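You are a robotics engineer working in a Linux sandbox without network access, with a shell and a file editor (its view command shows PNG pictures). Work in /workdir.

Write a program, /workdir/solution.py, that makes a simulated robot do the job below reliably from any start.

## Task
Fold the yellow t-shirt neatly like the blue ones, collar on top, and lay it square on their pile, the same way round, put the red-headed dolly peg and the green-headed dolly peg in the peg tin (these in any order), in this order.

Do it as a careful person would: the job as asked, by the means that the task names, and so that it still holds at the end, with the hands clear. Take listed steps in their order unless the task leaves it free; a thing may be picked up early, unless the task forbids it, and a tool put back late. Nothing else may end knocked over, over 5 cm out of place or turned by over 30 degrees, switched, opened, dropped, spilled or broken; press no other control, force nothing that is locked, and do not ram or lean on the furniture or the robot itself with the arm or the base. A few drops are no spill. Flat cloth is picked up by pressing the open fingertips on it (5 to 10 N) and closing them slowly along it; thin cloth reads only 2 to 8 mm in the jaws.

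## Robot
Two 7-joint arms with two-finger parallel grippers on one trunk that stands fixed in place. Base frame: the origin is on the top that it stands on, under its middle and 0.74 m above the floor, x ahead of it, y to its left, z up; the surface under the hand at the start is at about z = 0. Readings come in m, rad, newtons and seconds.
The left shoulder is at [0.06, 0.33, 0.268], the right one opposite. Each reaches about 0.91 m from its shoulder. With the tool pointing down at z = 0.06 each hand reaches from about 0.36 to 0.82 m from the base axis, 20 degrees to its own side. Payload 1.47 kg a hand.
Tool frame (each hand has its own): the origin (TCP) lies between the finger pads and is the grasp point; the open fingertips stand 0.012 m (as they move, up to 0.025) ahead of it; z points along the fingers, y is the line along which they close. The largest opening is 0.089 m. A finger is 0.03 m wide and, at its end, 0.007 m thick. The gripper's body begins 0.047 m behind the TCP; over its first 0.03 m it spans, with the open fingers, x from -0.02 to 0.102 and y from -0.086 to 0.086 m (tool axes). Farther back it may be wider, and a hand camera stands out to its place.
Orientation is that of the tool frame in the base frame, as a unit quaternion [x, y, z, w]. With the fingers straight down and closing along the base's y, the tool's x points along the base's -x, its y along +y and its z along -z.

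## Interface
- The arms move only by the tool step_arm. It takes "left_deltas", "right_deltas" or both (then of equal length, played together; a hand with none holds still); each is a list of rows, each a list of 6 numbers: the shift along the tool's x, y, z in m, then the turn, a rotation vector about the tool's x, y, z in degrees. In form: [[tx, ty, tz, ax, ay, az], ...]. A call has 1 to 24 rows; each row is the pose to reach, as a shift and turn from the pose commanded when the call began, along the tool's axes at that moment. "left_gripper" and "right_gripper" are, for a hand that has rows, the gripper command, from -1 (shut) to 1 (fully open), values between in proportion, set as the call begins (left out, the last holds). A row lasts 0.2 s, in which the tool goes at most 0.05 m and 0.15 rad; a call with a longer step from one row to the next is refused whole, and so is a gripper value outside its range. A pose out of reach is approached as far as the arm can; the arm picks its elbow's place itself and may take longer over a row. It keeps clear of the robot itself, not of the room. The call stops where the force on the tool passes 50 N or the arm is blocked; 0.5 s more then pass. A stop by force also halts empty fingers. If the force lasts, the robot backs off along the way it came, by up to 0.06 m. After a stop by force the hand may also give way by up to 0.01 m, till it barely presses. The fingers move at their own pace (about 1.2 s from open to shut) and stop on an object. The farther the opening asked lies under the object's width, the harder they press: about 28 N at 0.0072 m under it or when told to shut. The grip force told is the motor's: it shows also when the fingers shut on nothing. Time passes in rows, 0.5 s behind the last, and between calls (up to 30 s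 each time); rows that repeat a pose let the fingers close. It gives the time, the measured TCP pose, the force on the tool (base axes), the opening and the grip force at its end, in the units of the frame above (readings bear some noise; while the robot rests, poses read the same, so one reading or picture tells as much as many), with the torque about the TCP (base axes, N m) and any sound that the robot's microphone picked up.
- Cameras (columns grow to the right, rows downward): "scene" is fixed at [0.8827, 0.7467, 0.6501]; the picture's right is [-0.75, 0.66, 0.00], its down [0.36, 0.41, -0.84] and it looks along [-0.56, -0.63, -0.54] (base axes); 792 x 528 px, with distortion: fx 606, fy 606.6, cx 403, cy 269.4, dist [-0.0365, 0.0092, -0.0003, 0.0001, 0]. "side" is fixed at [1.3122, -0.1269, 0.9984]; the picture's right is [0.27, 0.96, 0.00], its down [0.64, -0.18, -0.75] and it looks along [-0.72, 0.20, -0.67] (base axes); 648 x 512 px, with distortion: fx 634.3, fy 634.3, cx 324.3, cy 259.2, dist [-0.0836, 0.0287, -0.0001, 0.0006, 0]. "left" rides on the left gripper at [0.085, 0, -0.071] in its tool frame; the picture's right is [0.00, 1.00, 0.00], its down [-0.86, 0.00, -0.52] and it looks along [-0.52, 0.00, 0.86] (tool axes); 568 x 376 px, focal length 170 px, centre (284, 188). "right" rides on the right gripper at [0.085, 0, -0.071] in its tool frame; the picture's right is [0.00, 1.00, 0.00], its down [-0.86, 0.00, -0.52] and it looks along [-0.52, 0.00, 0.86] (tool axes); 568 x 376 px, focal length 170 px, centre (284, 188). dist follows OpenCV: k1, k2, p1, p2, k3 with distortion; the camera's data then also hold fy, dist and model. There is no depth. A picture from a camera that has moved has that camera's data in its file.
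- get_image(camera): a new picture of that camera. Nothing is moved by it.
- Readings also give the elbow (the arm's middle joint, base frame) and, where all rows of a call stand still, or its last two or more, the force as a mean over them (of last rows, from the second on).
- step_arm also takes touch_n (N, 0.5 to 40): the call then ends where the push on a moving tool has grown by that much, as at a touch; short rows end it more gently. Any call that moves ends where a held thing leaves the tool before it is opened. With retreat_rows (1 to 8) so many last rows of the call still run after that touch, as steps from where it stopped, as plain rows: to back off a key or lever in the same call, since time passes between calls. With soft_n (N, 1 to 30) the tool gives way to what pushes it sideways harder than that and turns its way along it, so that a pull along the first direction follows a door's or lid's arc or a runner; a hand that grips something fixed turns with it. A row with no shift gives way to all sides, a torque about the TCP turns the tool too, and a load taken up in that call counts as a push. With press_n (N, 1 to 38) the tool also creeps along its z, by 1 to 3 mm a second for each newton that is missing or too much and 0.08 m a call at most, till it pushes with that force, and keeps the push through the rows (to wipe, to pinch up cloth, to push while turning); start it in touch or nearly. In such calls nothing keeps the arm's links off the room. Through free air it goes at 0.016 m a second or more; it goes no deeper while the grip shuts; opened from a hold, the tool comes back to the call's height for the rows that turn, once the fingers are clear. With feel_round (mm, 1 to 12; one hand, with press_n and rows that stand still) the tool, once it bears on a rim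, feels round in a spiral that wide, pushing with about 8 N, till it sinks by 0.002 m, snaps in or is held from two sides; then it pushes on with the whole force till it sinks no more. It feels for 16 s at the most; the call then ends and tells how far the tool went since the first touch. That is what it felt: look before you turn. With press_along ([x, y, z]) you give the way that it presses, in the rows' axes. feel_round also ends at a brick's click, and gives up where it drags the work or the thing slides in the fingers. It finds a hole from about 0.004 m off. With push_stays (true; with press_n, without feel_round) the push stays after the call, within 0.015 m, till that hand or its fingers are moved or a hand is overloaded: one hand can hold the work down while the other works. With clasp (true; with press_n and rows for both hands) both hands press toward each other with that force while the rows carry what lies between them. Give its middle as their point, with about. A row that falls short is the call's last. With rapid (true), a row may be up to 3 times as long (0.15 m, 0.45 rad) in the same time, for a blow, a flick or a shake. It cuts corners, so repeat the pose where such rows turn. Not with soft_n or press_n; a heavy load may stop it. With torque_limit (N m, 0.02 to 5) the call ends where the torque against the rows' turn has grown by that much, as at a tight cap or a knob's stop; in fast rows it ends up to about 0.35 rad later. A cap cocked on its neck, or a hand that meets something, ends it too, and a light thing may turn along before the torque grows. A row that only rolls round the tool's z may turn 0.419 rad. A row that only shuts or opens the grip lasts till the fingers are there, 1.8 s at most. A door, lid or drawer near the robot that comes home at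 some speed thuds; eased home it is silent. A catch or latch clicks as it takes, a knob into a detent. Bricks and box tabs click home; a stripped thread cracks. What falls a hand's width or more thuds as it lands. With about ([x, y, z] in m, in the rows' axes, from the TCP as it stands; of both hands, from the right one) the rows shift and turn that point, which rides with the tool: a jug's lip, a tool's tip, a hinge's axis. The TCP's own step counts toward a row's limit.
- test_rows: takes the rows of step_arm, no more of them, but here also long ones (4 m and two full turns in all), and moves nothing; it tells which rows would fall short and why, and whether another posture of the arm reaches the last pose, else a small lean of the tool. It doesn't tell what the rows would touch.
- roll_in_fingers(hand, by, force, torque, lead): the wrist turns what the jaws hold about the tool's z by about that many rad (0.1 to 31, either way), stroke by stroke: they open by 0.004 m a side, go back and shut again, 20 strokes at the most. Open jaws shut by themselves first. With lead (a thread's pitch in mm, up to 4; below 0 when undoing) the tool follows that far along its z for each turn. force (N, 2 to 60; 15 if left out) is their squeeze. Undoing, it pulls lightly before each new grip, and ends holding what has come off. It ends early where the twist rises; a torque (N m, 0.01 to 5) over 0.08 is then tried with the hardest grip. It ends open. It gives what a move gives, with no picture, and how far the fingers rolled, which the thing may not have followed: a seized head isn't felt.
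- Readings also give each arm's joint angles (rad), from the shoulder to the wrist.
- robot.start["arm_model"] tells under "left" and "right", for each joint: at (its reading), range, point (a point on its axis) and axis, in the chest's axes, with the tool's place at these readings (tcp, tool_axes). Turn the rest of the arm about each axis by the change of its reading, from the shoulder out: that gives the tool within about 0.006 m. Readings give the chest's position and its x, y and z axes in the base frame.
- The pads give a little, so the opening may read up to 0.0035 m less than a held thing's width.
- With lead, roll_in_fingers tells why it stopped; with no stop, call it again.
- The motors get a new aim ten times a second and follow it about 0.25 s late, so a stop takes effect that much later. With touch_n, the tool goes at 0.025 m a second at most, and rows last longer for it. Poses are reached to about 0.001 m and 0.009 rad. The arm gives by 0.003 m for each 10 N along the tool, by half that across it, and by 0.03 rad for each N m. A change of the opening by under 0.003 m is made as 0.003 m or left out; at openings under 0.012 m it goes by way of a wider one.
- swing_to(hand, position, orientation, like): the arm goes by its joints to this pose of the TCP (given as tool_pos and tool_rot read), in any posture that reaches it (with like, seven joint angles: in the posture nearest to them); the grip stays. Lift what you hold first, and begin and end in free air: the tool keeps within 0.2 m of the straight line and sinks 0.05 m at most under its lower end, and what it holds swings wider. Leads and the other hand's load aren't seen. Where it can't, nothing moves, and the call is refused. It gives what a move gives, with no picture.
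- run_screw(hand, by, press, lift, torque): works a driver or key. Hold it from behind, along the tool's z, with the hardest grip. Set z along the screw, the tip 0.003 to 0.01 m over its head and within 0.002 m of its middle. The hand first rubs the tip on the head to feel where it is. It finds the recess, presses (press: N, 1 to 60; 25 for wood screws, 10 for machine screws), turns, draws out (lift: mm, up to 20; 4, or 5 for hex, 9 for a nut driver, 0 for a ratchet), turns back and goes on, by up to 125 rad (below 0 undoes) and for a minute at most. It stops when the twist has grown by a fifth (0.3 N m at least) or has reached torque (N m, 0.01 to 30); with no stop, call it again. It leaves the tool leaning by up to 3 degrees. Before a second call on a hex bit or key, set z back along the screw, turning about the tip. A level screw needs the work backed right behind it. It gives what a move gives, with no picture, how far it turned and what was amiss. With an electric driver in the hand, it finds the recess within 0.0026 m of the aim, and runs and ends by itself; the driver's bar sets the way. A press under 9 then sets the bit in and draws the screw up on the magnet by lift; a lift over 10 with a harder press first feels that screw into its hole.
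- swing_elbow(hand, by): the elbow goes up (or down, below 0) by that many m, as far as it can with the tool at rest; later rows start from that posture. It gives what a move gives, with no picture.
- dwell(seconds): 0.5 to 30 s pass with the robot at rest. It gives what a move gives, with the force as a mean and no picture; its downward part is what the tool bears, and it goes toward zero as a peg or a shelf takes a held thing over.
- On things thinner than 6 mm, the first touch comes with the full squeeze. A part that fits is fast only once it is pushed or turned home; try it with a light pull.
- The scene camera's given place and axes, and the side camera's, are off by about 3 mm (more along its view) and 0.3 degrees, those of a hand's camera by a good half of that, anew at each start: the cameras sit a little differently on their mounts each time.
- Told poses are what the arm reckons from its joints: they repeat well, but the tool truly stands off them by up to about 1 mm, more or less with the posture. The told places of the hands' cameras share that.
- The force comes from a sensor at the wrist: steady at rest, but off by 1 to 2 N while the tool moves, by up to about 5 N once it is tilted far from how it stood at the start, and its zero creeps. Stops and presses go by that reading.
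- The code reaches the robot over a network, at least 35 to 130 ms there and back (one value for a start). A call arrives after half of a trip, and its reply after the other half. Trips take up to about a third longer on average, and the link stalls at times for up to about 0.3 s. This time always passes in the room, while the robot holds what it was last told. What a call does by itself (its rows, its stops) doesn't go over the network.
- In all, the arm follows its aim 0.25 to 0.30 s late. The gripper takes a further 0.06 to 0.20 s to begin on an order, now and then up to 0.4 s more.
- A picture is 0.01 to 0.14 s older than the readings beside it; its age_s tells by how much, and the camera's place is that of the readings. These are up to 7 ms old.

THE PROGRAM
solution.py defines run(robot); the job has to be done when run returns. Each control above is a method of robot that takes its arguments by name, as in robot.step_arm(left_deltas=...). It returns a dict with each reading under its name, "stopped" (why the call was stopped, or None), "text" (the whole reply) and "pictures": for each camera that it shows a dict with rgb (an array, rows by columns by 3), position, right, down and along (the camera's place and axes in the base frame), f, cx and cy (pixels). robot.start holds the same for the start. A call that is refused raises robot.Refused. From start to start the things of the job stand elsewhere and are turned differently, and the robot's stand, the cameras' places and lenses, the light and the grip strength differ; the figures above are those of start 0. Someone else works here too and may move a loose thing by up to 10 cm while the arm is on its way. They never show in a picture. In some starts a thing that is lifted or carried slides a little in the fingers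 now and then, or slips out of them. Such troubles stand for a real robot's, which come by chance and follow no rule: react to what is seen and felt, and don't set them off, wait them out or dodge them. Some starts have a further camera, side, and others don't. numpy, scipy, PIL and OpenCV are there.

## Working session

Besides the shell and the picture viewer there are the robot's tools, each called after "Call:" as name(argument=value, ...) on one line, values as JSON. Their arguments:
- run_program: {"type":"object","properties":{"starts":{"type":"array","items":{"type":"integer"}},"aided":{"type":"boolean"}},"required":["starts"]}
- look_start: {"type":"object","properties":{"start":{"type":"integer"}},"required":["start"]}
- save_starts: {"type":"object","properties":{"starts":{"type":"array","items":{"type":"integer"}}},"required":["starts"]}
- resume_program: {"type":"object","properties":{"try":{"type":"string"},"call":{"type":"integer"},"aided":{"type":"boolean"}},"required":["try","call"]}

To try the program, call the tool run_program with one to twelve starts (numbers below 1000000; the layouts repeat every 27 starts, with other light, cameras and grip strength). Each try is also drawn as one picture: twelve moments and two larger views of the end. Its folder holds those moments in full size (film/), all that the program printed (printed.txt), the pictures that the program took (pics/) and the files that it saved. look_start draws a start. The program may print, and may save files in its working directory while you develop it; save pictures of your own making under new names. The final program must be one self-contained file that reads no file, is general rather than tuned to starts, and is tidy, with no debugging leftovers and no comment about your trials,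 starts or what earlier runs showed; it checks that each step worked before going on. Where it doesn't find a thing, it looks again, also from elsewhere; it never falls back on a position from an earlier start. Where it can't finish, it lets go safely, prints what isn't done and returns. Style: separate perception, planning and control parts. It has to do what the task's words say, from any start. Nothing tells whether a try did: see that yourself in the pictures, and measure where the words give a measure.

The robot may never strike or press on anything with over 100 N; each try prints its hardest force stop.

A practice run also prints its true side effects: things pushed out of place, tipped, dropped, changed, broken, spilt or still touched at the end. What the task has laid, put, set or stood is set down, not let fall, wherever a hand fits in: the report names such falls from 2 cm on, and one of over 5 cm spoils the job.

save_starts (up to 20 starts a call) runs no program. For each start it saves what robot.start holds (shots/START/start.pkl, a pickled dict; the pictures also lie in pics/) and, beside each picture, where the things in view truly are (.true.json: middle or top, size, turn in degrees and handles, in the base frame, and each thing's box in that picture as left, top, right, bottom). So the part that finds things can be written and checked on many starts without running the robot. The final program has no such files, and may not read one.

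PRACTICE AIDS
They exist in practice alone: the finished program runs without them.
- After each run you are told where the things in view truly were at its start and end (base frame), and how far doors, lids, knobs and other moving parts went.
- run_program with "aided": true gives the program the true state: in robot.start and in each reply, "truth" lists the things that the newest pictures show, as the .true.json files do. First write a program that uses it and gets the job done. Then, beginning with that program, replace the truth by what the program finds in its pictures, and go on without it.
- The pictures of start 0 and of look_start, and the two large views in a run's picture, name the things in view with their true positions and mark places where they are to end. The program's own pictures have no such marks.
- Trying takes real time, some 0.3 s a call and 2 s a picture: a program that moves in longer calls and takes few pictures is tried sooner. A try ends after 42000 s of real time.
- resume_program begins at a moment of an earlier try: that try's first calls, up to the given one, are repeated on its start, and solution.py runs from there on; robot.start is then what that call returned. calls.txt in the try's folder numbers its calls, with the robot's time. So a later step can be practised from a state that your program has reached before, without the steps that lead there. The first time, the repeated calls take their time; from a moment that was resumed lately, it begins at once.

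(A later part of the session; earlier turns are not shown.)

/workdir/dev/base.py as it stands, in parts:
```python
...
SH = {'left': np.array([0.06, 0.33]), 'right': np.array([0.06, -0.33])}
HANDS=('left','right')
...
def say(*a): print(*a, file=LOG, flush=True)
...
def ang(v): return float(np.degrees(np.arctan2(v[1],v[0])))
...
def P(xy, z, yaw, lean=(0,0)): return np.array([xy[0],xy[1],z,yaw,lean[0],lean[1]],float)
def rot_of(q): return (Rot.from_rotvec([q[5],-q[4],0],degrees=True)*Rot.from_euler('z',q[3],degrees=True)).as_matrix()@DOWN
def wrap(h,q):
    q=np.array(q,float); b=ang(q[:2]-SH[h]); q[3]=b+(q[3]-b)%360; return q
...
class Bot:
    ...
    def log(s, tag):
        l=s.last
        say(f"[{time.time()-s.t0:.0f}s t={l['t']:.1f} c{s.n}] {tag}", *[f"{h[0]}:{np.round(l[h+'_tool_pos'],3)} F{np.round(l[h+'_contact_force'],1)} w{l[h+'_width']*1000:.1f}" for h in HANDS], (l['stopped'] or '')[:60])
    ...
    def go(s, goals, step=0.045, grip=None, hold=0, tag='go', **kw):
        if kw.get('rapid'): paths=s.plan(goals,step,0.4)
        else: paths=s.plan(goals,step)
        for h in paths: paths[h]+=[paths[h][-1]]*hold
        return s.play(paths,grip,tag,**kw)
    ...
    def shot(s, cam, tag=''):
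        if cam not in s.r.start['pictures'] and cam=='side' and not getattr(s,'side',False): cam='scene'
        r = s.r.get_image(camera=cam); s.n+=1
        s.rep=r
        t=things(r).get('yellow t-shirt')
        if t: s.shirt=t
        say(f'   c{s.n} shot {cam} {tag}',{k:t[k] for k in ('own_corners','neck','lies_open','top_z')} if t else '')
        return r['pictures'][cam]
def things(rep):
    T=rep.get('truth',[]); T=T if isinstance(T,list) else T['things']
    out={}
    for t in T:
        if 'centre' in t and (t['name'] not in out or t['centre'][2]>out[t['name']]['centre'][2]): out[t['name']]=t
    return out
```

View /workdir/tmp/a.png

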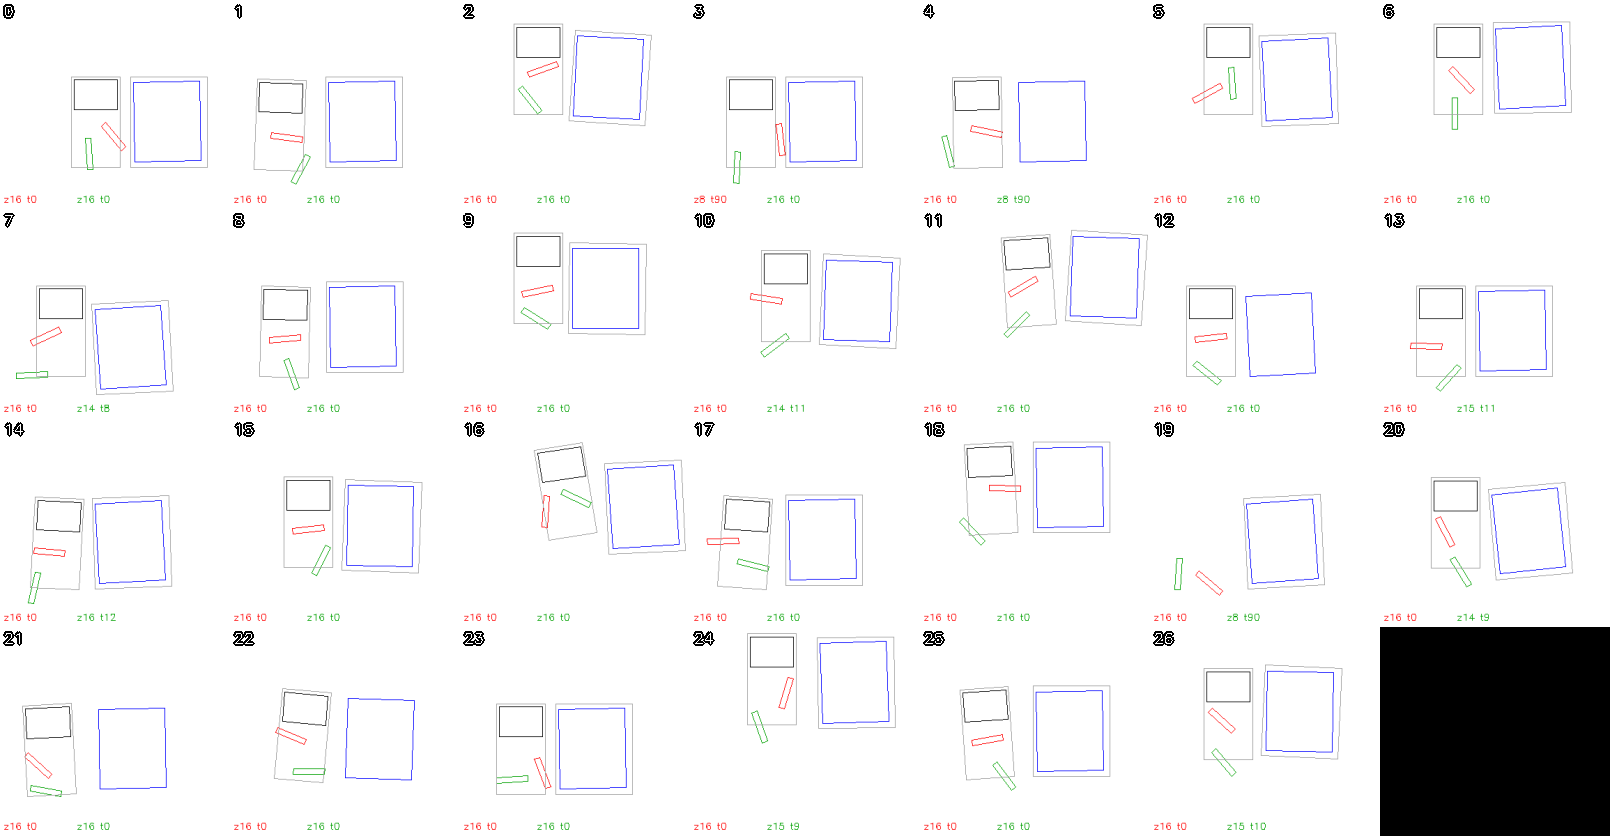

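```bash
cd /workdir; cat > dev/p3.py <<'E'
def swing(b,h,q):
    q=wrap(h,q); s=-1 if h=='left' else 1; bear=ang(q[:2]-SH[h])
    like=[s*np.radians(bear),-0.2,0,1.7,0,1.4,-s*np.radians(q[3]-bear-180)]
    b.last=b.r.swing_to(hand=h,position=list(map(float,q[:3])),orientation=list(map(float,Rot.from_matrix(rot_of(q)).as_quat())),like=list(map(float,like))); b.n+=1; b.log('swing'); say(b.last[h+'_joint angles'],np.round(like,2))
def run(robot):
    b=Bot(robot); say([robot.start[h+k] for h in HANDS for k in ('_tool_pos','_joint angles')])
    swing(b,'left',P((0.36,0.36),0.36,180,(20,0))); swing(b,'right',P((0.29,-0.1),0.38,180,(20,0)))
    b.shot('right'); T=things(b.rep); b.shot('left'); T.update(things(b.rep)); json.dump(T,open('T.json','w'))
    h=np.array(T['yellow t-shirt']['centre'][:2]); p=np.array(T['folded blue t-shirt']['centre'][:2]); t=np.array(T['peg tin']['centre'][:2])
    b.go({'right':P(h-(0.045,0),0.25,180,(25,0)),'left':P(p-(0.045,0),0.27,180,(25,0))},step=0.12,rapid=True); b.shot('right'); b.shot('left')
    b.go({'left':P(t+(0.02,0),0.19,180,(25,0))},step=0.12,rapid=True); b.shot('left')
    for k in ('red','green'):
        g=T[k+'-headed dolly peg']; yaw=90+(g['yaw']-90)%180
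        b.go({'left':P(g['centre'],0.12,yaw)},grip=0.035,step=0.12,rapid=True); b.shot('left')
    b.go({'left':P(t,0.15,90)},step=0.12,rapid=True); b.shot('left')
E
cat dev/base.py dev/p3.py > solution.py
```

```text
(no output)
```

Call:
run_program(starts=[27,28,29,30,31,32,33,34,35,36,37,38], aided=true)

```text
start 27: the program ran to its end; ended at 17 s after 15 calls; force stops 0; side effects: none; picture: runs/011_start27/film.png
truly, at the start (base frame, m): yellow t-shirt middle [0.316, -0.126, 0.032], its own corners (two of the hem, then the upper outer ends) [[0.299, -0.049, 0.001], [0.318, -0.119, 0.001], [0.225, -0.19, 0.001], [0.384, -0.06, 0.001]], the middle of its top edge [0.306, -0.213, 0.005], 21% lying open; red-headed dolly peg middle [0.562, 0.356, 0.016], turned 39.0 degrees; peg tin top [0.442, 0.305, 0.012], turned 90.0 degrees; green-headed dolly peg middle [0.612, 0.286, 0.016], turned 4.0 degrees; peg tin middle [0.442, 0.305, 0.031], turned 90.0 degrees; peg board middle [0.52, 0.305, 0.004], turned 90.0 degrees; folded blue t-shirt middle [0.519, 0.51, 0.039], turned 91.0 degrees
truly, at the end (base frame, m): yellow t-shirt middle [0.316, -0.126, 0.032], its own corners (two of the hem, then the upper outer ends) [[0.299, -0.049, 0.001], [0.318, -0.119, 0.001], [0.225, -0.19, 0.001], [0.384, -0.06, 0.001]], the middle of its top edge [0.306, -0.213, 0.005], 21% lying open; red-headed dolly peg middle [0.562, 0.356, 0.016], turned 39.0 degrees; peg tin top [0.442, 0.305, 0.012], turned 90.0 degrees; green-headed dolly peg middle [0.612, 0.286, 0.016], turned 4.0 degrees; peg tin middle [0.442, 0.305, 0.031], turned 90.0 degrees; peg board middle [0.52, 0.305, 0.004], turned 90.0 degrees; folded blue t-shirt middle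 [0.519, 0.51, 0.039], turned 91.0 degrees; folded blue t-shirt middle [0.52, 0.518, 0.018], turned 89.0 degrees; linen board middle [0.52, 0.515, 0.004], turned 90.0 degrees; ironing basket middle [0.478, -0.379, 0.04], turned -171.0 degrees

start 28: the program ran to its end; ended at 17 s after 15 calls; force stops 0; side effects: none; picture: runs/011_start28/film.png
truly, at the start (base frame, m): yellow t-shirt middle [0.424, -0.191, 0.032], its own corners (two of the hem, then the upper outer ends) [[0.439, -0.113, 0.001], [0.429, -0.185, 0.001], [0.316, -0.215, 0.001], [0.513, -0.156, 0.001]], the middle of its top edge [0.382, -0.267, 0.005], 21% lying open; red-headed dolly peg middle [0.565, 0.193, 0.016], turned -98.0 degrees; peg tin top [0.451, 0.176, 0.012], turned 88.0 degrees; green-headed dolly peg middle [0.656, 0.233, 0.016], turned -29.0 degrees; peg tin middle [0.451, 0.176, 0.031], turned 88.0 degrees; folded blue t-shirt middle [0.519, 0.41, 0.039], turned 91.0 degrees; peg board middle [0.529, 0.174, 0.004], turned 88.0 degrees; folded blue t-shirt middle [0.52, 0.419, 0.018], turned 89.0 degrees; linen board middle [0.52, 0.415, 0.004], turned 90.0 degrees
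truly, at the end (base frame, m): yellow t-shirt middle [0.424, -0.191, 0.032], its own corners (two of the hem, then the upper outer ends) [[0.439, -0.113, 0.001], [0.429, -0.185, 0.001], [0.316, -0.215, 0.001], [0.513, -0.156, 0.001]], the middle of its top edge [0.382, -0.267, 0.005], 21% lying open; red-headed dolly peg middle [0.565, 0.193, 0.016], turned -98.0 degrees; peg tin top [0.451, 0.176, 0.012], turned 88.0 degrees; green-headed dolly peg middle [0.656, 0.233, 0.016], turned -29.0 degrees; peg tin middle [0.451, 0.176, 0.031], turned 88.0 degrees; peg board middle [0.529, 0.174, 0.004], turned 88.0 degrees; folded blue t-shirt middle [0.519, 0.41, 0.039], turned 91.0 degrees; folded blue t-shirt middle [0.52, 0.419, 0.018], turned 89.0 degrees; linen board middle [0.52, 0.415, 0.004], turned 90.0 degrees; ironing basket middle [0.539, -0.485, 0.04], turned 164.0 degrees

start 29: the program ran to its end; ended at 16 s after 15 calls; force stops 0; side effects: none; picture: runs/011_start29/film.png
truly, at the start (base frame, m): yellow t-shirt middle [0.242, -0.102, 0.032], its own corners (two of the hem, then the upper outer ends) [[0.243, -0.023, 0.001], [0.246, -0.096, 0.001], [0.14, -0.145, 0.001], [0.323, -0.052, 0.001]], the middle of its top edge [0.214, -0.185, 0.005], 21% lying open; red-headed dolly peg middle [0.369, 0.268, 0.016], turned -71.0 degrees; peg tin top [0.292, 0.255, 0.012], turned 90.0 degrees; green-headed dolly peg middle [0.457, 0.231, 0.016], turned 38.0 degrees; peg tin middle [0.292, 0.255, 0.031], turned 90.0 degrees; peg board middle [0.37, 0.255, 0.004], turned 90.0 degrees; folded blue t-shirt middle [0.393, 0.456, 0.039], turned 87.0 degrees; folded blue t-shirt middle [0.395, 0.467, 0.018], turned 85.0 degrees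; linen board middle [0.395, 0.46, 0.004], turned 86.0 degrees
truly, at the end (base frame, m): yellow t-shirt middle [0.242, -0.102, 0.032], its own corners (two of the hem, then the upper outer ends) [[0.243, -0.023, 0.001], [0.246, -0.096, 0.001], [0.14, -0.145, 0.001], [0.323, -0.052, 0.001]], the middle of its top edge [0.214, -0.185, 0.005], 21% lying open; red-headed dolly peg middle [0.369, 0.268, 0.016], turned -71.0 degrees; peg tin top [0.292, 0.255, 0.012], turned 90.0 degrees; green-headed dolly peg middle [0.457, 0.231, 0.016], turned 38.0 degrees; peg tin middle [0.292, 0.255, 0.031], turned 90.0 degrees; peg board middle [0.37, 0.255, 0.004], turned 90.0 degrees; folded blue t-shirt middle [0.393, 0.456, 0.039], turned 87.0 degrees; folded blue t-shirt middle [0.395, 0.467, 0.018], turned 85.0 degrees; linen board middle [0.395, 0.46, 0.004], turned 86.0 degrees; ironing basket middle [0.384, -0.399, 0.04], turned 165.0 degrees

start 30: the program ran to its end; ended at 15 s after 15 calls; force stops 0; side effects: none; picture: runs/011_start30/film.png
truly, at the start (base frame, m): yellow t-shirt middle [0.316, -0.238, 0.032], its own corners (two of the hem, then the upper outer ends) [[0.298, -0.16, 0.001], [0.318, -0.23, 0.001], [0.226, -0.303, 0.001], [0.383, -0.171, 0.001]], the middle of its top edge [0.307, -0.325, 0.005], 21% lying open; red-headed dolly peg middle [0.571, 0.291, 0.008], turned 6.0 degrees; peg tin top [0.442, 0.205, 0.012], turned 90.0 degrees; green-headed dolly peg middle [0.651, 0.165, 0.016], turned 178.0 degrees; peg tin middle [0.442, 0.205, 0.031], turned 90.0 degrees; peg board middle [0.52, 0.205, 0.004], turned 90.0 degrees; folded blue t-shirt middle [0.519, 0.41, 0.039], turned 91.0 degrees; folded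 blue t-shirt middle [0.52, 0.419, 0.018], turned 89.0 degrees; linen board middle [0.52, 0.415, 0.004], turned 90.0 degrees
truly, at the end (base frame, m): yellow t-shirt middle [0.316, -0.238, 0.032], its own corners (two of the hem, then the upper outer ends) [[0.298, -0.16, 0.001], [0.318, -0.23, 0.001], [0.226, -0.303, 0.001], [0.383, -0.171, 0.001]], the middle of its top edge [0.307, -0.325, 0.005], 21% lying open; red-headed dolly peg middle [0.571, 0.291, 0.008], turned 6.0 degrees; peg tin top [0.442, 0.205, 0.012], turned 90.0 degrees; green-headed dolly peg middle [0.651, 0.165, 0.016], turned 178.0 degrees; peg tin middle [0.442, 0.205, 0.031], turned 90.0 degrees; peg board middle [0.52, 0.205, 0.004], turned 90.0 degrees; folded blue t-shirt middle [0.519, 0.41, 0.039], turned 91.0 degrees; folded blue t-shirt middle [0.52, 0.419, 0.018], turned 89.0 degrees; linen board middle [0.52, 0.415, 0.004], turned 90.0 degrees; ironing basket middle [0.561, -0.489, 0.04], turned -177.0 degrees

start 31: the program ran to its end; ended at 16 s after 15 calls; force stops 0; side effects: none; picture: runs/011_start31/film.png
truly, at the start (base frame, m): yellow t-shirt middle [0.345, -0.257, 0.032], its own corners (two of the hem, then the upper outer ends) [[0.357, -0.178, 0.001], [0.349, -0.251, 0.001], [0.237, -0.284, 0.001], [0.432, -0.219, 0.001]], the middle of its top edge [0.304, -0.334, 0.005], 21% lying open; red-headed dolly peg middle [0.548, 0.221, 0.016], turned 79.0 degrees; peg tin top [0.444, 0.193, 0.012], turned 91.0 degrees; green-headed dolly peg middle [0.605, 0.111, 0.008], turned 14.0 degrees; peg tin middle [0.444, 0.193, 0.031], turned 91.0 degrees; peg board middle [0.522, 0.195, 0.004], turned 91.0 degrees; folded blue t-shirt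 middle [0.519, 0.41, 0.039], turned 91.0 degrees
truly, at the end (base frame, m): yellow t-shirt middle [0.345, -0.257, 0.032], its own corners (two of the hem, then the upper outer ends) [[0.357, -0.178, 0.001], [0.349, -0.251, 0.001], [0.237, -0.284, 0.001], [0.432, -0.219, 0.001]], the middle of its top edge [0.304, -0.334, 0.005], 21% lying open; red-headed dolly peg middle [0.548, 0.221, 0.016], turned 79.0 degrees; peg tin top [0.444, 0.193, 0.012], turned 91.0 degrees; green-headed dolly peg middle [0.605, 0.111, 0.008], turned 14.0 degrees; peg tin middle [0.444, 0.193, 0.031], turned 91.0 degrees; peg board middle [0.522, 0.195, 0.004], turned 91.0 degrees; folded blue t-shirt middle [0.519, 0.41, 0.039], turned 91.0 degrees; folded blue t-shirt middle [0.52, 0.419, 0.018], turned 89.0 degrees; linen board middle [0.52, 0.415, 0.004], turned 90.0 degrees; ironing basket middle [0.538, -0.481, 0.04], turned -164.0 degrees

start 32: the program ran to its end; ended at 18 s after 15 calls; force stops 0; side effects: none; picture: runs/011_start32/film.png
truly, at the start (base frame, m): yellow t-shirt middle [0.242, -0.19, 0.032], its own corners (two of the hem, then the upper outer ends) [[0.264, -0.113, 0.001], [0.247, -0.184, 0.001], [0.132, -0.203, 0.001], [0.333, -0.164, 0.001]], the middle of its top edge [0.192, -0.261, 0.005], 21% lying open; red-headed dolly peg middle [0.438, 0.195, 0.016], turned -62.0 degrees; peg tin top [0.292, 0.255, 0.012], turned 90.0 degrees; green-headed dolly peg middle [0.409, 0.266, 0.016], turned -175.0 degrees; peg tin middle [0.292, 0.255, 0.031], turned 90.0 degrees; peg board middle [0.37, 0.255, 0.004], turned 90.0 degrees; folded blue t-shirt middle [0.398, 0.452, 0.039], turned 93.0 degrees; folded blue t-shirt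 middle [0.398, 0.459, 0.018], turned 90.0 degrees; linen board middle [0.399, 0.457, 0.004], turned 92.0 degrees
truly, at the end (base frame, m): yellow t-shirt middle [0.242, -0.19, 0.032], its own corners (two of the hem, then the upper outer ends) [[0.264, -0.113, 0.001], [0.247, -0.184, 0.001], [0.132, -0.203, 0.001], [0.333, -0.164, 0.001]], the middle of its top edge [0.192, -0.261, 0.005], 21% lying open; red-headed dolly peg middle [0.438, 0.195, 0.016], turned -62.0 degrees; peg tin top [0.292, 0.255, 0.012], turned 90.0 degrees; green-headed dolly peg middle [0.409, 0.266, 0.016], turned -175.0 degrees; peg tin middle [0.292, 0.255, 0.031], turned 90.0 degrees; peg board middle [0.37, 0.255, 0.004], turned 90.0 degrees; folded blue t-shirt middle [0.398, 0.452, 0.039], turned 93.0 degrees; folded blue t-shirt middle [0.398, 0.459, 0.018], turned 90.0 degrees; linen board middle [0.399, 0.457, 0.004], turned 92.0 degrees; ironing basket middle [0.343, -0.408, 0.04], turned 174.0 degrees

start 33: the program ran to its end; ended at 17 s after 15 calls; force stops 0; side effects: none; picture: runs/011_start33/film.png
truly, at the start (base frame, m): yellow t-shirt middle [0.284, -0.137, 0.032], its own corners (two of the hem, then the upper outer ends) [[0.294, -0.059, 0.001], [0.288, -0.131, 0.001], [0.177, -0.168, 0.001], [0.369, -0.097, 0.001]], the middle of its top edge [0.246, -0.216, 0.005], 21% lying open; red-headed dolly peg middle [0.4, 0.264, 0.016], turned 43.0 degrees; peg tin top [0.292, 0.255, 0.012], turned 90.0 degrees; green-headed dolly peg middle [0.496, 0.245, 0.016], turned 179.0 degrees; peg tin middle [0.292, 0.255, 0.031], turned 90.0 degrees; peg board middle [0.37, 0.255, 0.004], turned 90.0 degrees; folded blue t-shirt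 middle [0.363, 0.462, 0.039], turned 93.0 degrees; folded blue t-shirt middle [0.363, 0.469, 0.018], turned 90.0 degrees; linen board middle [0.364, 0.467, 0.004], turned 91.0 degrees
truly, at the end (base frame, m): yellow t-shirt middle [0.284, -0.137, 0.032], its own corners (two of the hem, then the upper outer ends) [[0.294, -0.059, 0.001], [0.288, -0.131, 0.001], [0.177, -0.168, 0.001], [0.369, -0.097, 0.001]], the middle of its top edge [0.246, -0.216, 0.005], 21% lying open; red-headed dolly peg middle [0.4, 0.264, 0.016], turned 43.0 degrees; peg tin top [0.292, 0.255, 0.012], turned 90.0 degrees; green-headed dolly peg middle [0.496, 0.245, 0.016], turned 179.0 degrees; peg tin middle [0.292, 0.255, 0.031], turned 90.0 degrees; peg board middle [0.37, 0.255, 0.004], turned 90.0 degrees; folded blue t-shirt middle [0.363, 0.462, 0.039], turned 93.0 degrees; folded blue t-shirt middle [0.363, 0.469, 0.018], turned 90.0 degrees; linen board middle [0.364, 0.467, 0.004], turned 91.0 degrees; ironing basket middle [0.383, -0.406, 0.04], turned 177.0 degrees

start 34: the program ran to its end; ended at 16 s after 15 calls; force stops 0; side effects: none; picture: runs/011_start34/film.png
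truly, at the start (base frame, m): yellow t-shirt middle [0.433, -0.224, 0.032], its own corners (two of the hem, then the upper outer ends) [[0.401, -0.152, 0.001], [0.433, -0.217, 0.001], [0.357, -0.306, 0.001], [0.485, -0.146, 0.001]], the middle of its top edge [0.441, -0.311, 0.005], 21% lying open; red-headed dolly peg middle [0.536, 0.162, 0.016], turned 115.0 degrees; peg tin top [0.442, 0.205, 0.012], turned 90.0 degrees; green-headed dolly peg middle [0.647, 0.122, 0.014], turned 92.0 degrees; peg tin middle [0.442, 0.205, 0.031], turned 90.0 degrees; peg board middle [0.52, 0.205, 0.004], turned 90.0 degrees; folded blue t-shirt middle [0.567, 0.405, 0.039], turned 94.0 degrees
truly, at the end (base frame, m): yellow t-shirt middle [0.433, -0.224, 0.032], its own corners (two of the hem, then the upper outer ends) [[0.401, -0.152, 0.001], [0.433, -0.217, 0.001], [0.357, -0.306, 0.001], [0.485, -0.146, 0.001]], the middle of its top edge [0.441, -0.311, 0.005], 21% lying open; red-headed dolly peg middle [0.536, 0.162, 0.016], turned 115.0 degrees; peg tin top [0.442, 0.205, 0.012], turned 90.0 degrees; green-headed dolly peg middle [0.647, 0.122, 0.014], turned 92.0 degrees; peg tin middle [0.442, 0.205, 0.031], turned 90.0 degrees; peg board middle [0.52, 0.205, 0.004], turned 90.0 degrees; folded blue t-shirt middle [0.567, 0.405, 0.039], turned 94.0 degrees; folded blue t-shirt middle [0.565, 0.411, 0.018], turned 92.0 degrees; linen board middle [0.568, 0.41, 0.004], turned 93.0 degrees; ironing basket middle [0.501, -0.476, 0.04], turned 178.0 degrees

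start 35: the program ran to its end; ended at 15 s after 15 calls; force stops 0; side effects: none; picture: runs/011_start35/film.png
truly, at the start (base frame, m): yellow t-shirt middle [0.41, -0.223, 0.032], its own corners (two of the hem, then the upper outer ends) [[0.426, -0.145, 0.001], [0.415, -0.217, 0.001], [0.302, -0.246, 0.001], [0.499, -0.189, 0.001]], the middle of its top edge [0.367, -0.299, 0.005], 21% lying open; red-headed dolly peg middle [0.543, 0.188, 0.016], turned 95.0 degrees; peg tin top [0.445, 0.189, 0.012], turned 89.0 degrees; green-headed dolly peg middle [0.644, 0.207, 0.016], turned -160.0 degrees; peg tin middle [0.445, 0.189, 0.031], turned 89.0 degrees; peg board middle [0.523, 0.188, 0.004], turned 89.0 degrees; folded blue t-shirt middle [0.508, 0.411, 0.039], turned 91.0 degrees; folded blue t-shirt middle [0.509, 0.419, 0.018], turned 89.0 degrees; linen board middle [0.509, 0.416, 0.004], turned 90.0 degrees; ironing basket middle [0.5, -0.508, 0.04], turned -178.0 degrees
truly, at the end (base frame, m): yellow t-shirt middle [0.41, -0.223, 0.032], its own corners (two of the hem, then the upper outer ends) [[0.426, -0.145, 0.001], [0.415, -0.217, 0.001], [0.302, -0.246, 0.001], [0.499, -0.189, 0.001]], the middle of its top edge [0.367, -0.299, 0.005], 21% lying open; red-headed dolly peg middle [0.543, 0.188, 0.016], turned 95.0 degrees; peg tin top [0.445, 0.189, 0.012], turned 89.0 degrees; green-headed dolly peg middle [0.644, 0.207, 0.016], turned -160.0 degrees; peg tin middle [0.445, 0.189, 0.031], turned 89.0 degrees; peg board middle [0.523, 0.188, 0.004], turned 89.0 degrees; folded blue t-shirt middle [0.508, 0.411, 0.039], turned 91.0 degrees; folded blue t-shirt middle [0.509, 0.419, 0.018], turned 89.0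 degrees; linen board middle [0.509, 0.416, 0.004], turned 90.0 degrees; ironing basket middle [0.5, -0.508, 0.04], turned -178.0 degrees

start 36: the program ran to its end; ended at 17 s after 15 calls; force stops 0; side effects: none; picture: runs/011_start36/film.png
truly, at the start (base frame, m): yellow t-shirt middle [0.257, -0.142, 0.032], its own corners (two of the hem, then the upper outer ends) [[0.277, -0.065, 0.001], [0.262, -0.137, 0.001], [0.147, -0.159, 0.001], [0.347, -0.114, 0.001]], the middle of its top edge [0.21, -0.216, 0.005], 21% lying open; red-headed dolly peg middle [0.406, 0.253, 0.016], turned 102.0 degrees; peg tin top [0.292, 0.255, 0.012], turned 90.0 degrees; green-headed dolly peg middle [0.484, 0.248, 0.016], turned 57.0 degrees; folded blue t-shirt middle [0.398, 0.449, 0.039], turned 90.0 degrees; folded blue t-shirt middle [0.399, 0.458, 0.018], turned 88.0 degrees; linen board middle [0.399, 0.453, 0.004], turned 89.0 degrees; peg board middle [0.37, 0.255, 0.004], turned 90.0 degrees; peg tin middle [0.292, 0.255, 0.031], turned 90.0 degrees; ironing basket middle [0.343, -0.427, 0.04], turned -179.0 degrees
truly, at the end (base frame, m): yellow t-shirt middle [0.257, -0.142, 0.032], its own corners (two of the hem, then the upper outer ends) [[0.277, -0.065, 0.001], [0.262, -0.137, 0.001], [0.147, -0.159, 0.001], [0.347, -0.114, 0.001]], the middle of its top edge [0.21, -0.216, 0.005], 21% lying open; red-headed dolly peg middle [0.406, 0.253, 0.016], turned 102.0 degrees; peg tin top [0.292, 0.255, 0.012], turned 90.0 degrees; green-headed dolly peg middle [0.484, 0.248, 0.016], turned 57.0 degrees; peg tin middle [0.292, 0.255, 0.031], turned 90.0 degrees; peg board middle [0.37, 0.255, 0.004], turned 90.0 degrees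; folded blue t-shirt middle [0.398, 0.449, 0.039], turned 90.0 degrees; folded blue t-shirt middle [0.399, 0.458, 0.018], turned 88.0 degrees; linen board middle [0.399, 0.453, 0.004], turned 89.0 degrees; ironing basket middle [0.343, -0.427, 0.04], turned -179.0 degrees

start 37: the program ran to its end; ended at 16 s after 15 calls; force stops 0; side effects: none; picture: runs/011_start37/film.png
truly, at the start (base frame, m): yellow t-shirt middle [0.297, -0.102, 0.032], its own corners (two of the hem, then the upper outer ends) [[0.313, -0.024, 0.001], [0.302, -0.096, 0.001], [0.189, -0.125, 0.001], [0.386, -0.068, 0.001]], the middle of its top edge [0.254, -0.178, 0.005], 21% lying open; red-headed dolly peg middle [0.428, 0.249, 0.016], turned -98.0 degrees; peg tin top [0.342, 0.305, 0.012], turned 90.0 degrees; green-headed dolly peg middle [0.56, 0.274, 0.014], turned 127.0 degrees; folded blue t-shirt middle [0.434, 0.512, 0.039], turned 88.0 degrees; peg tin middle [0.342, 0.305, 0.031], turned 90.0 degrees; peg board middle [0.42, 0.305, 0.004], turned 90.0 degrees; folded blue t-shirt middle [0.435, 0.523, 0.018], turned 86.0 degrees; linen board middle [0.435, 0.517, 0.004], turned 87.0 degrees; ironing basket middle [0.409, -0.355, 0.04], turned 178.0 degrees
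truly, at the end (base frame, m): yellow t-shirt middle [0.297, -0.102, 0.032], its own corners (two of the hem, then the upper outer ends) [[0.313, -0.024, 0.001], [0.302, -0.096, 0.001], [0.189, -0.125, 0.001], [0.386, -0.068, 0.001]], the middle of its top edge [0.254, -0.178, 0.005], 21% lying open; red-headed dolly peg middle [0.428, 0.249, 0.016], turned -98.0 degrees; peg tin top [0.342, 0.305, 0.012], turned 90.0 degrees; green-headed dolly peg middle [0.56, 0.274, 0.014], turned 127.0 degrees; peg tin middle [0.342, 0.305, 0.031], turned 90.0 degrees; peg board middle [0.42, 0.305, 0.004], turned 90.0 degrees; folded blue t-shirt middle [0.434, 0.512, 0.039], turned 88.0 degrees; folded blue t-shirt middle [0.435, 0.523, 0.018], turned 86.0 degrees; linen board middle [0.435, 0.517, 0.004], turned 87.0 degrees; ironing basket middle [0.409, -0.355, 0.04], turned 178.0 degrees

start 38: the program ran to its end; ended at 15 s after 15 calls; force stops 0; side effects: none; picture: runs/011_start38/film.png
truly, at the start (base frame, m): yellow t-shirt middle [0.202, -0.002, 0.032], its own corners (two of the hem, then the upper outer ends) [[0.187, 0.077, 0.001], [0.204, 0.006, 0.001], [0.109, -0.063, 0.001], [0.271, 0.063, 0.001]], the middle of its top edge [0.19, -0.088, 0.005], 20% lying open; red-headed dolly peg middle [0.393, 0.326, 0.016], turned 120.0 degrees; peg tin top [0.299, 0.337, 0.012], turned 94.0 degrees; green-headed dolly peg middle [0.503, 0.308, 0.016], turned 135.0 degrees; folded blue t-shirt middle [0.366, 0.56, 0.039], turned 88.0 degrees; folded blue t-shirt middle [0.368, 0.571, 0.018], turned 85.0 degrees; linen board middle [0.368, 0.565, 0.004], turned 86.0 degrees; peg tin middle [0.299, 0.337, 0.031], turned 94.0 degrees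; peg board middle [0.377, 0.342, 0.004], turned 94.0 degrees
truly, at the end (base frame, m): yellow t-shirt middle [0.202, -0.002, 0.032], its own corners (two of the hem, then the upper outer ends) [[0.187, 0.077, 0.001], [0.204, 0.006, 0.001], [0.109, -0.063, 0.001], [0.271, 0.063, 0.001]], the middle of its top edge [0.19, -0.088, 0.005], 20% lying open; red-headed dolly peg middle [0.393, 0.326, 0.016], turned 120.0 degrees; peg tin top [0.299, 0.337, 0.012], turned 94.0 degrees; green-headed dolly peg middle [0.503, 0.308, 0.016], turned 135.0 degrees; peg tin middle [0.299, 0.337, 0.031], turned 94.0 degrees; peg board middle [0.377, 0.342, 0.004], turned 94.0 degrees; folded blue t-shirt middle [0.366, 0.56, 0.039], turned 88.0 degrees; folded blue t-shirt middle [0.368, 0.571, 0.018], turned 85.0 degrees; linen board middle [0.368, 0.565, 0.004], turned 86.0 degrees; ironing basket middle [0.322, -0.345, 0.04], turned 173.0 degrees
```

```bash
cd /workdir; grep -v shot runs/011_start27/log.txt | cut -c1-250; for i in 28 29 30 31 32 33 34 35 36 37 38; do head -5 runs/011_start$i/log.txt | cut -c1-170 | grep -v swing | tail -2 | tr '\n' ' '; grep -c SHORT runs/011_start$i/log.txt; done; ls runs/011_start27/pics
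```

```text
[[0.3474, 0.3052, 0.3775], [0.99, -0.789, -0.531, 2.142, -0.374, 1.703, -2.594], [0.4593, -0.0522, 0.3501], [0.497, 0.033, 0.113, 1.651, -0.003, 1.461, -2.531]]
[14s t=3.3 c1] swing l:[0.36 0.36 0.36] F[-0.1 -0.1  0.2] w88.7 r:[ 0.459 -0.052  0.35 ] F[ 0.2  0.  -0.1] w88.7 
[-0.6, -0.949, 0.269, 2.463, 0.372, 1.293, -0.45] [-0.1 -0.2  0.   1.7  0.   1.4 -0.1]
[34s t=8.1 c2] swing l:[0.36 0.36 0.36] F[ 0.2 -0.1  0.2] w88.7 r:[ 0.29 -0.1   0.38] F[ 0.3 -0.1 -0.1] w88.7 
[0.986, -0.691, 0.005, 2.283, -0.297, 1.363, 1.021] [ 0.79 -0.2   0.    1.7   0.    1.4   0.79]
[43s t=9.4 c5] go l:[0.474 0.511 0.271] F[-0.3  0.1  0.2] w88.7 r:[ 0.271 -0.126  0.25 ] F[ 0.2 -0.4 -0.6] w88.7 
[50s t=10.7 c8] go l:[0.462 0.305 0.188] F[-0.1 -0.1  0.2] w88.7 r:[ 0.271 -0.126  0.251] F[ 0.2 -0.4  0.1] w88.7 
[60s t=12.9 c10] go l:[0.562 0.355 0.121] F[0.  0.2 0.2] w34.7 r:[ 0.271 -0.126  0.25 ] F[ 0.4  0.2 -0.4] w88.7 
[70s t=15.1 c12] go l:[0.612 0.286 0.12 ] F[-0.1  0.   0. ] w34.7 r:[ 0.271 -0.126  0.25 ] F[ 0.1  0.  -0.3] w88.7 
[79s t=16.9 c14] go l:[0.442 0.306 0.15 ] F[-0.1  0.3  0.2] w34.7 r:[ 0.271 -0.126  0.25 ] F[ 0.1  0.1 -0.3] w88.7 
[-0.604, -0.948, 0.272, 2.461, 0.372, 1.293, -0.454] [-0.1 -0.2  0.   1.7  0.   1.4 -0.1] [0.979, -0.688, 0.007, 2.278, -0.29, 1.365, 1.016] [ 0.79 -0.2   0.    1.7   0.    1.4   0.79] 0
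[-0.599, -0.946, 0.271, 2.461, 0.367, 1.295, -0.447] [-0.1 -0.2  0.   1.7  0.   1.4 -0.1] [0.983, -0.689, 0.005, 2.279, -0.293, 1.363, 1.019] [ 0.79 -0.2   0.    1.7   0.    1.4   0.79] 0
[-0.599, -0.948, 0.267, 2.463, 0.368, 1.293, -0.449] [-0.1 -0.2  0.   1.7  0.   1.4 -0.1] [0.97, -0.695, 0.012, 2.285, -0.29, 1.358, 1.016] [ 0.79 -0.2   0.    1.7   0.    1.4   0.79] 0
[-0.6, -0.949, 0.269, 2.466, 0.372, 1.29, -0.452] [-0.1 -0.2  0.   1.7  0.   1.4 -0.1] [0.976, -0.689, 0.007, 2.278, -0.286, 1.363, 1.014] [ 0.79 -0.2   0.    1.7   0.    1.4   0.79] 0
[-0.6, -0.949, 0.272, 2.466, 0.368, 1.29, -0.445] [-0.1 -0.2  0.   1.7  0.   1.4 -0.1] [0.974, -0.693, 0.009, 2.281, -0.286, 1.363, 1.018] [ 0.79 -0.2   0.    1.7   0.    1.4   0.79] 0
[-0.604, -0.948, 0.274, 2.461, 0.37, 1.293, -0.45] [-0.1 -0.2  0.   1.7  0.   1.4 -0.1] [0.979, -0.695, 0.007, 2.285, -0.29, 1.358, 1.018] [ 0.79 -0.2   0.    1.7   0.    1.4   0.79] 0
[-0.599, -0.948, 0.269, 2.464, 0.37, 1.29, -0.447] [-0.1 -0.2  0.   1.7  0.   1.4 -0.1] [0.995, -0.691, -0.003, 2.281, -0.298, 1.365, 1.021] [ 0.79 -0.2   0.    1.7   0.    1.4   0.79] 0
[-0.6, -0.949, 0.272, 2.463, 0.368, 1.29, -0.445] [-0.1 -0.2  0.   1.7  0.   1.4 -0.1] [0.967, -0.689, 0.014, 2.279, -0.286, 1.361, 1.012] [ 0.79 -0.2   0.    1.7   0.    1.4   0.79] 0
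[-0.6, -0.946, 0.272, 2.461, 0.368, 1.293, -0.447] [-0.1 -0.2  0.   1.7  0.   1.4 -0.1] [0.979, -0.695, 0.007, 2.285, -0.291, 1.361, 1.021] [ 0.79 -0.2   0.    1.7   0.    1.4   0.79] 0
[-0.597, -0.949, 0.265, 2.463, 0.368, 1.292, -0.452] [-0.1 -0.2  0.   1.7  0.   1.4 -0.1] [0.983, -0.691, 0.003, 2.279, -0.29, 1.365, 1.016] [ 0.79 -0.2   0.    1.7   0.    1.4   0.79] 0
[-0.599, -0.944, 0.271, 2.461, 0.367, 1.293, -0.447] [-0.1 -0.2  0.   1.7  0.   1.4 -0.1] [0.979, -0.691, 0.007, 2.281, -0.29, 1.363, 1.019] [ 0.79 -0.2   0.    1.7   0.    1.4   0.79] 0
000_left.json
000_left.png
000_right.json
000_right.png
000_scene.json
000_scene.png
000_side.json
000_side.png
004_right.json
004_right.png
005_left.json
005_left.png
007_right.json
007_right.png
008_left.json
008_left.png
010_left.json
010_left.png
012_left.json
012_left.png
015_left.json
015_left.png
017_left.json
017_left.png
```

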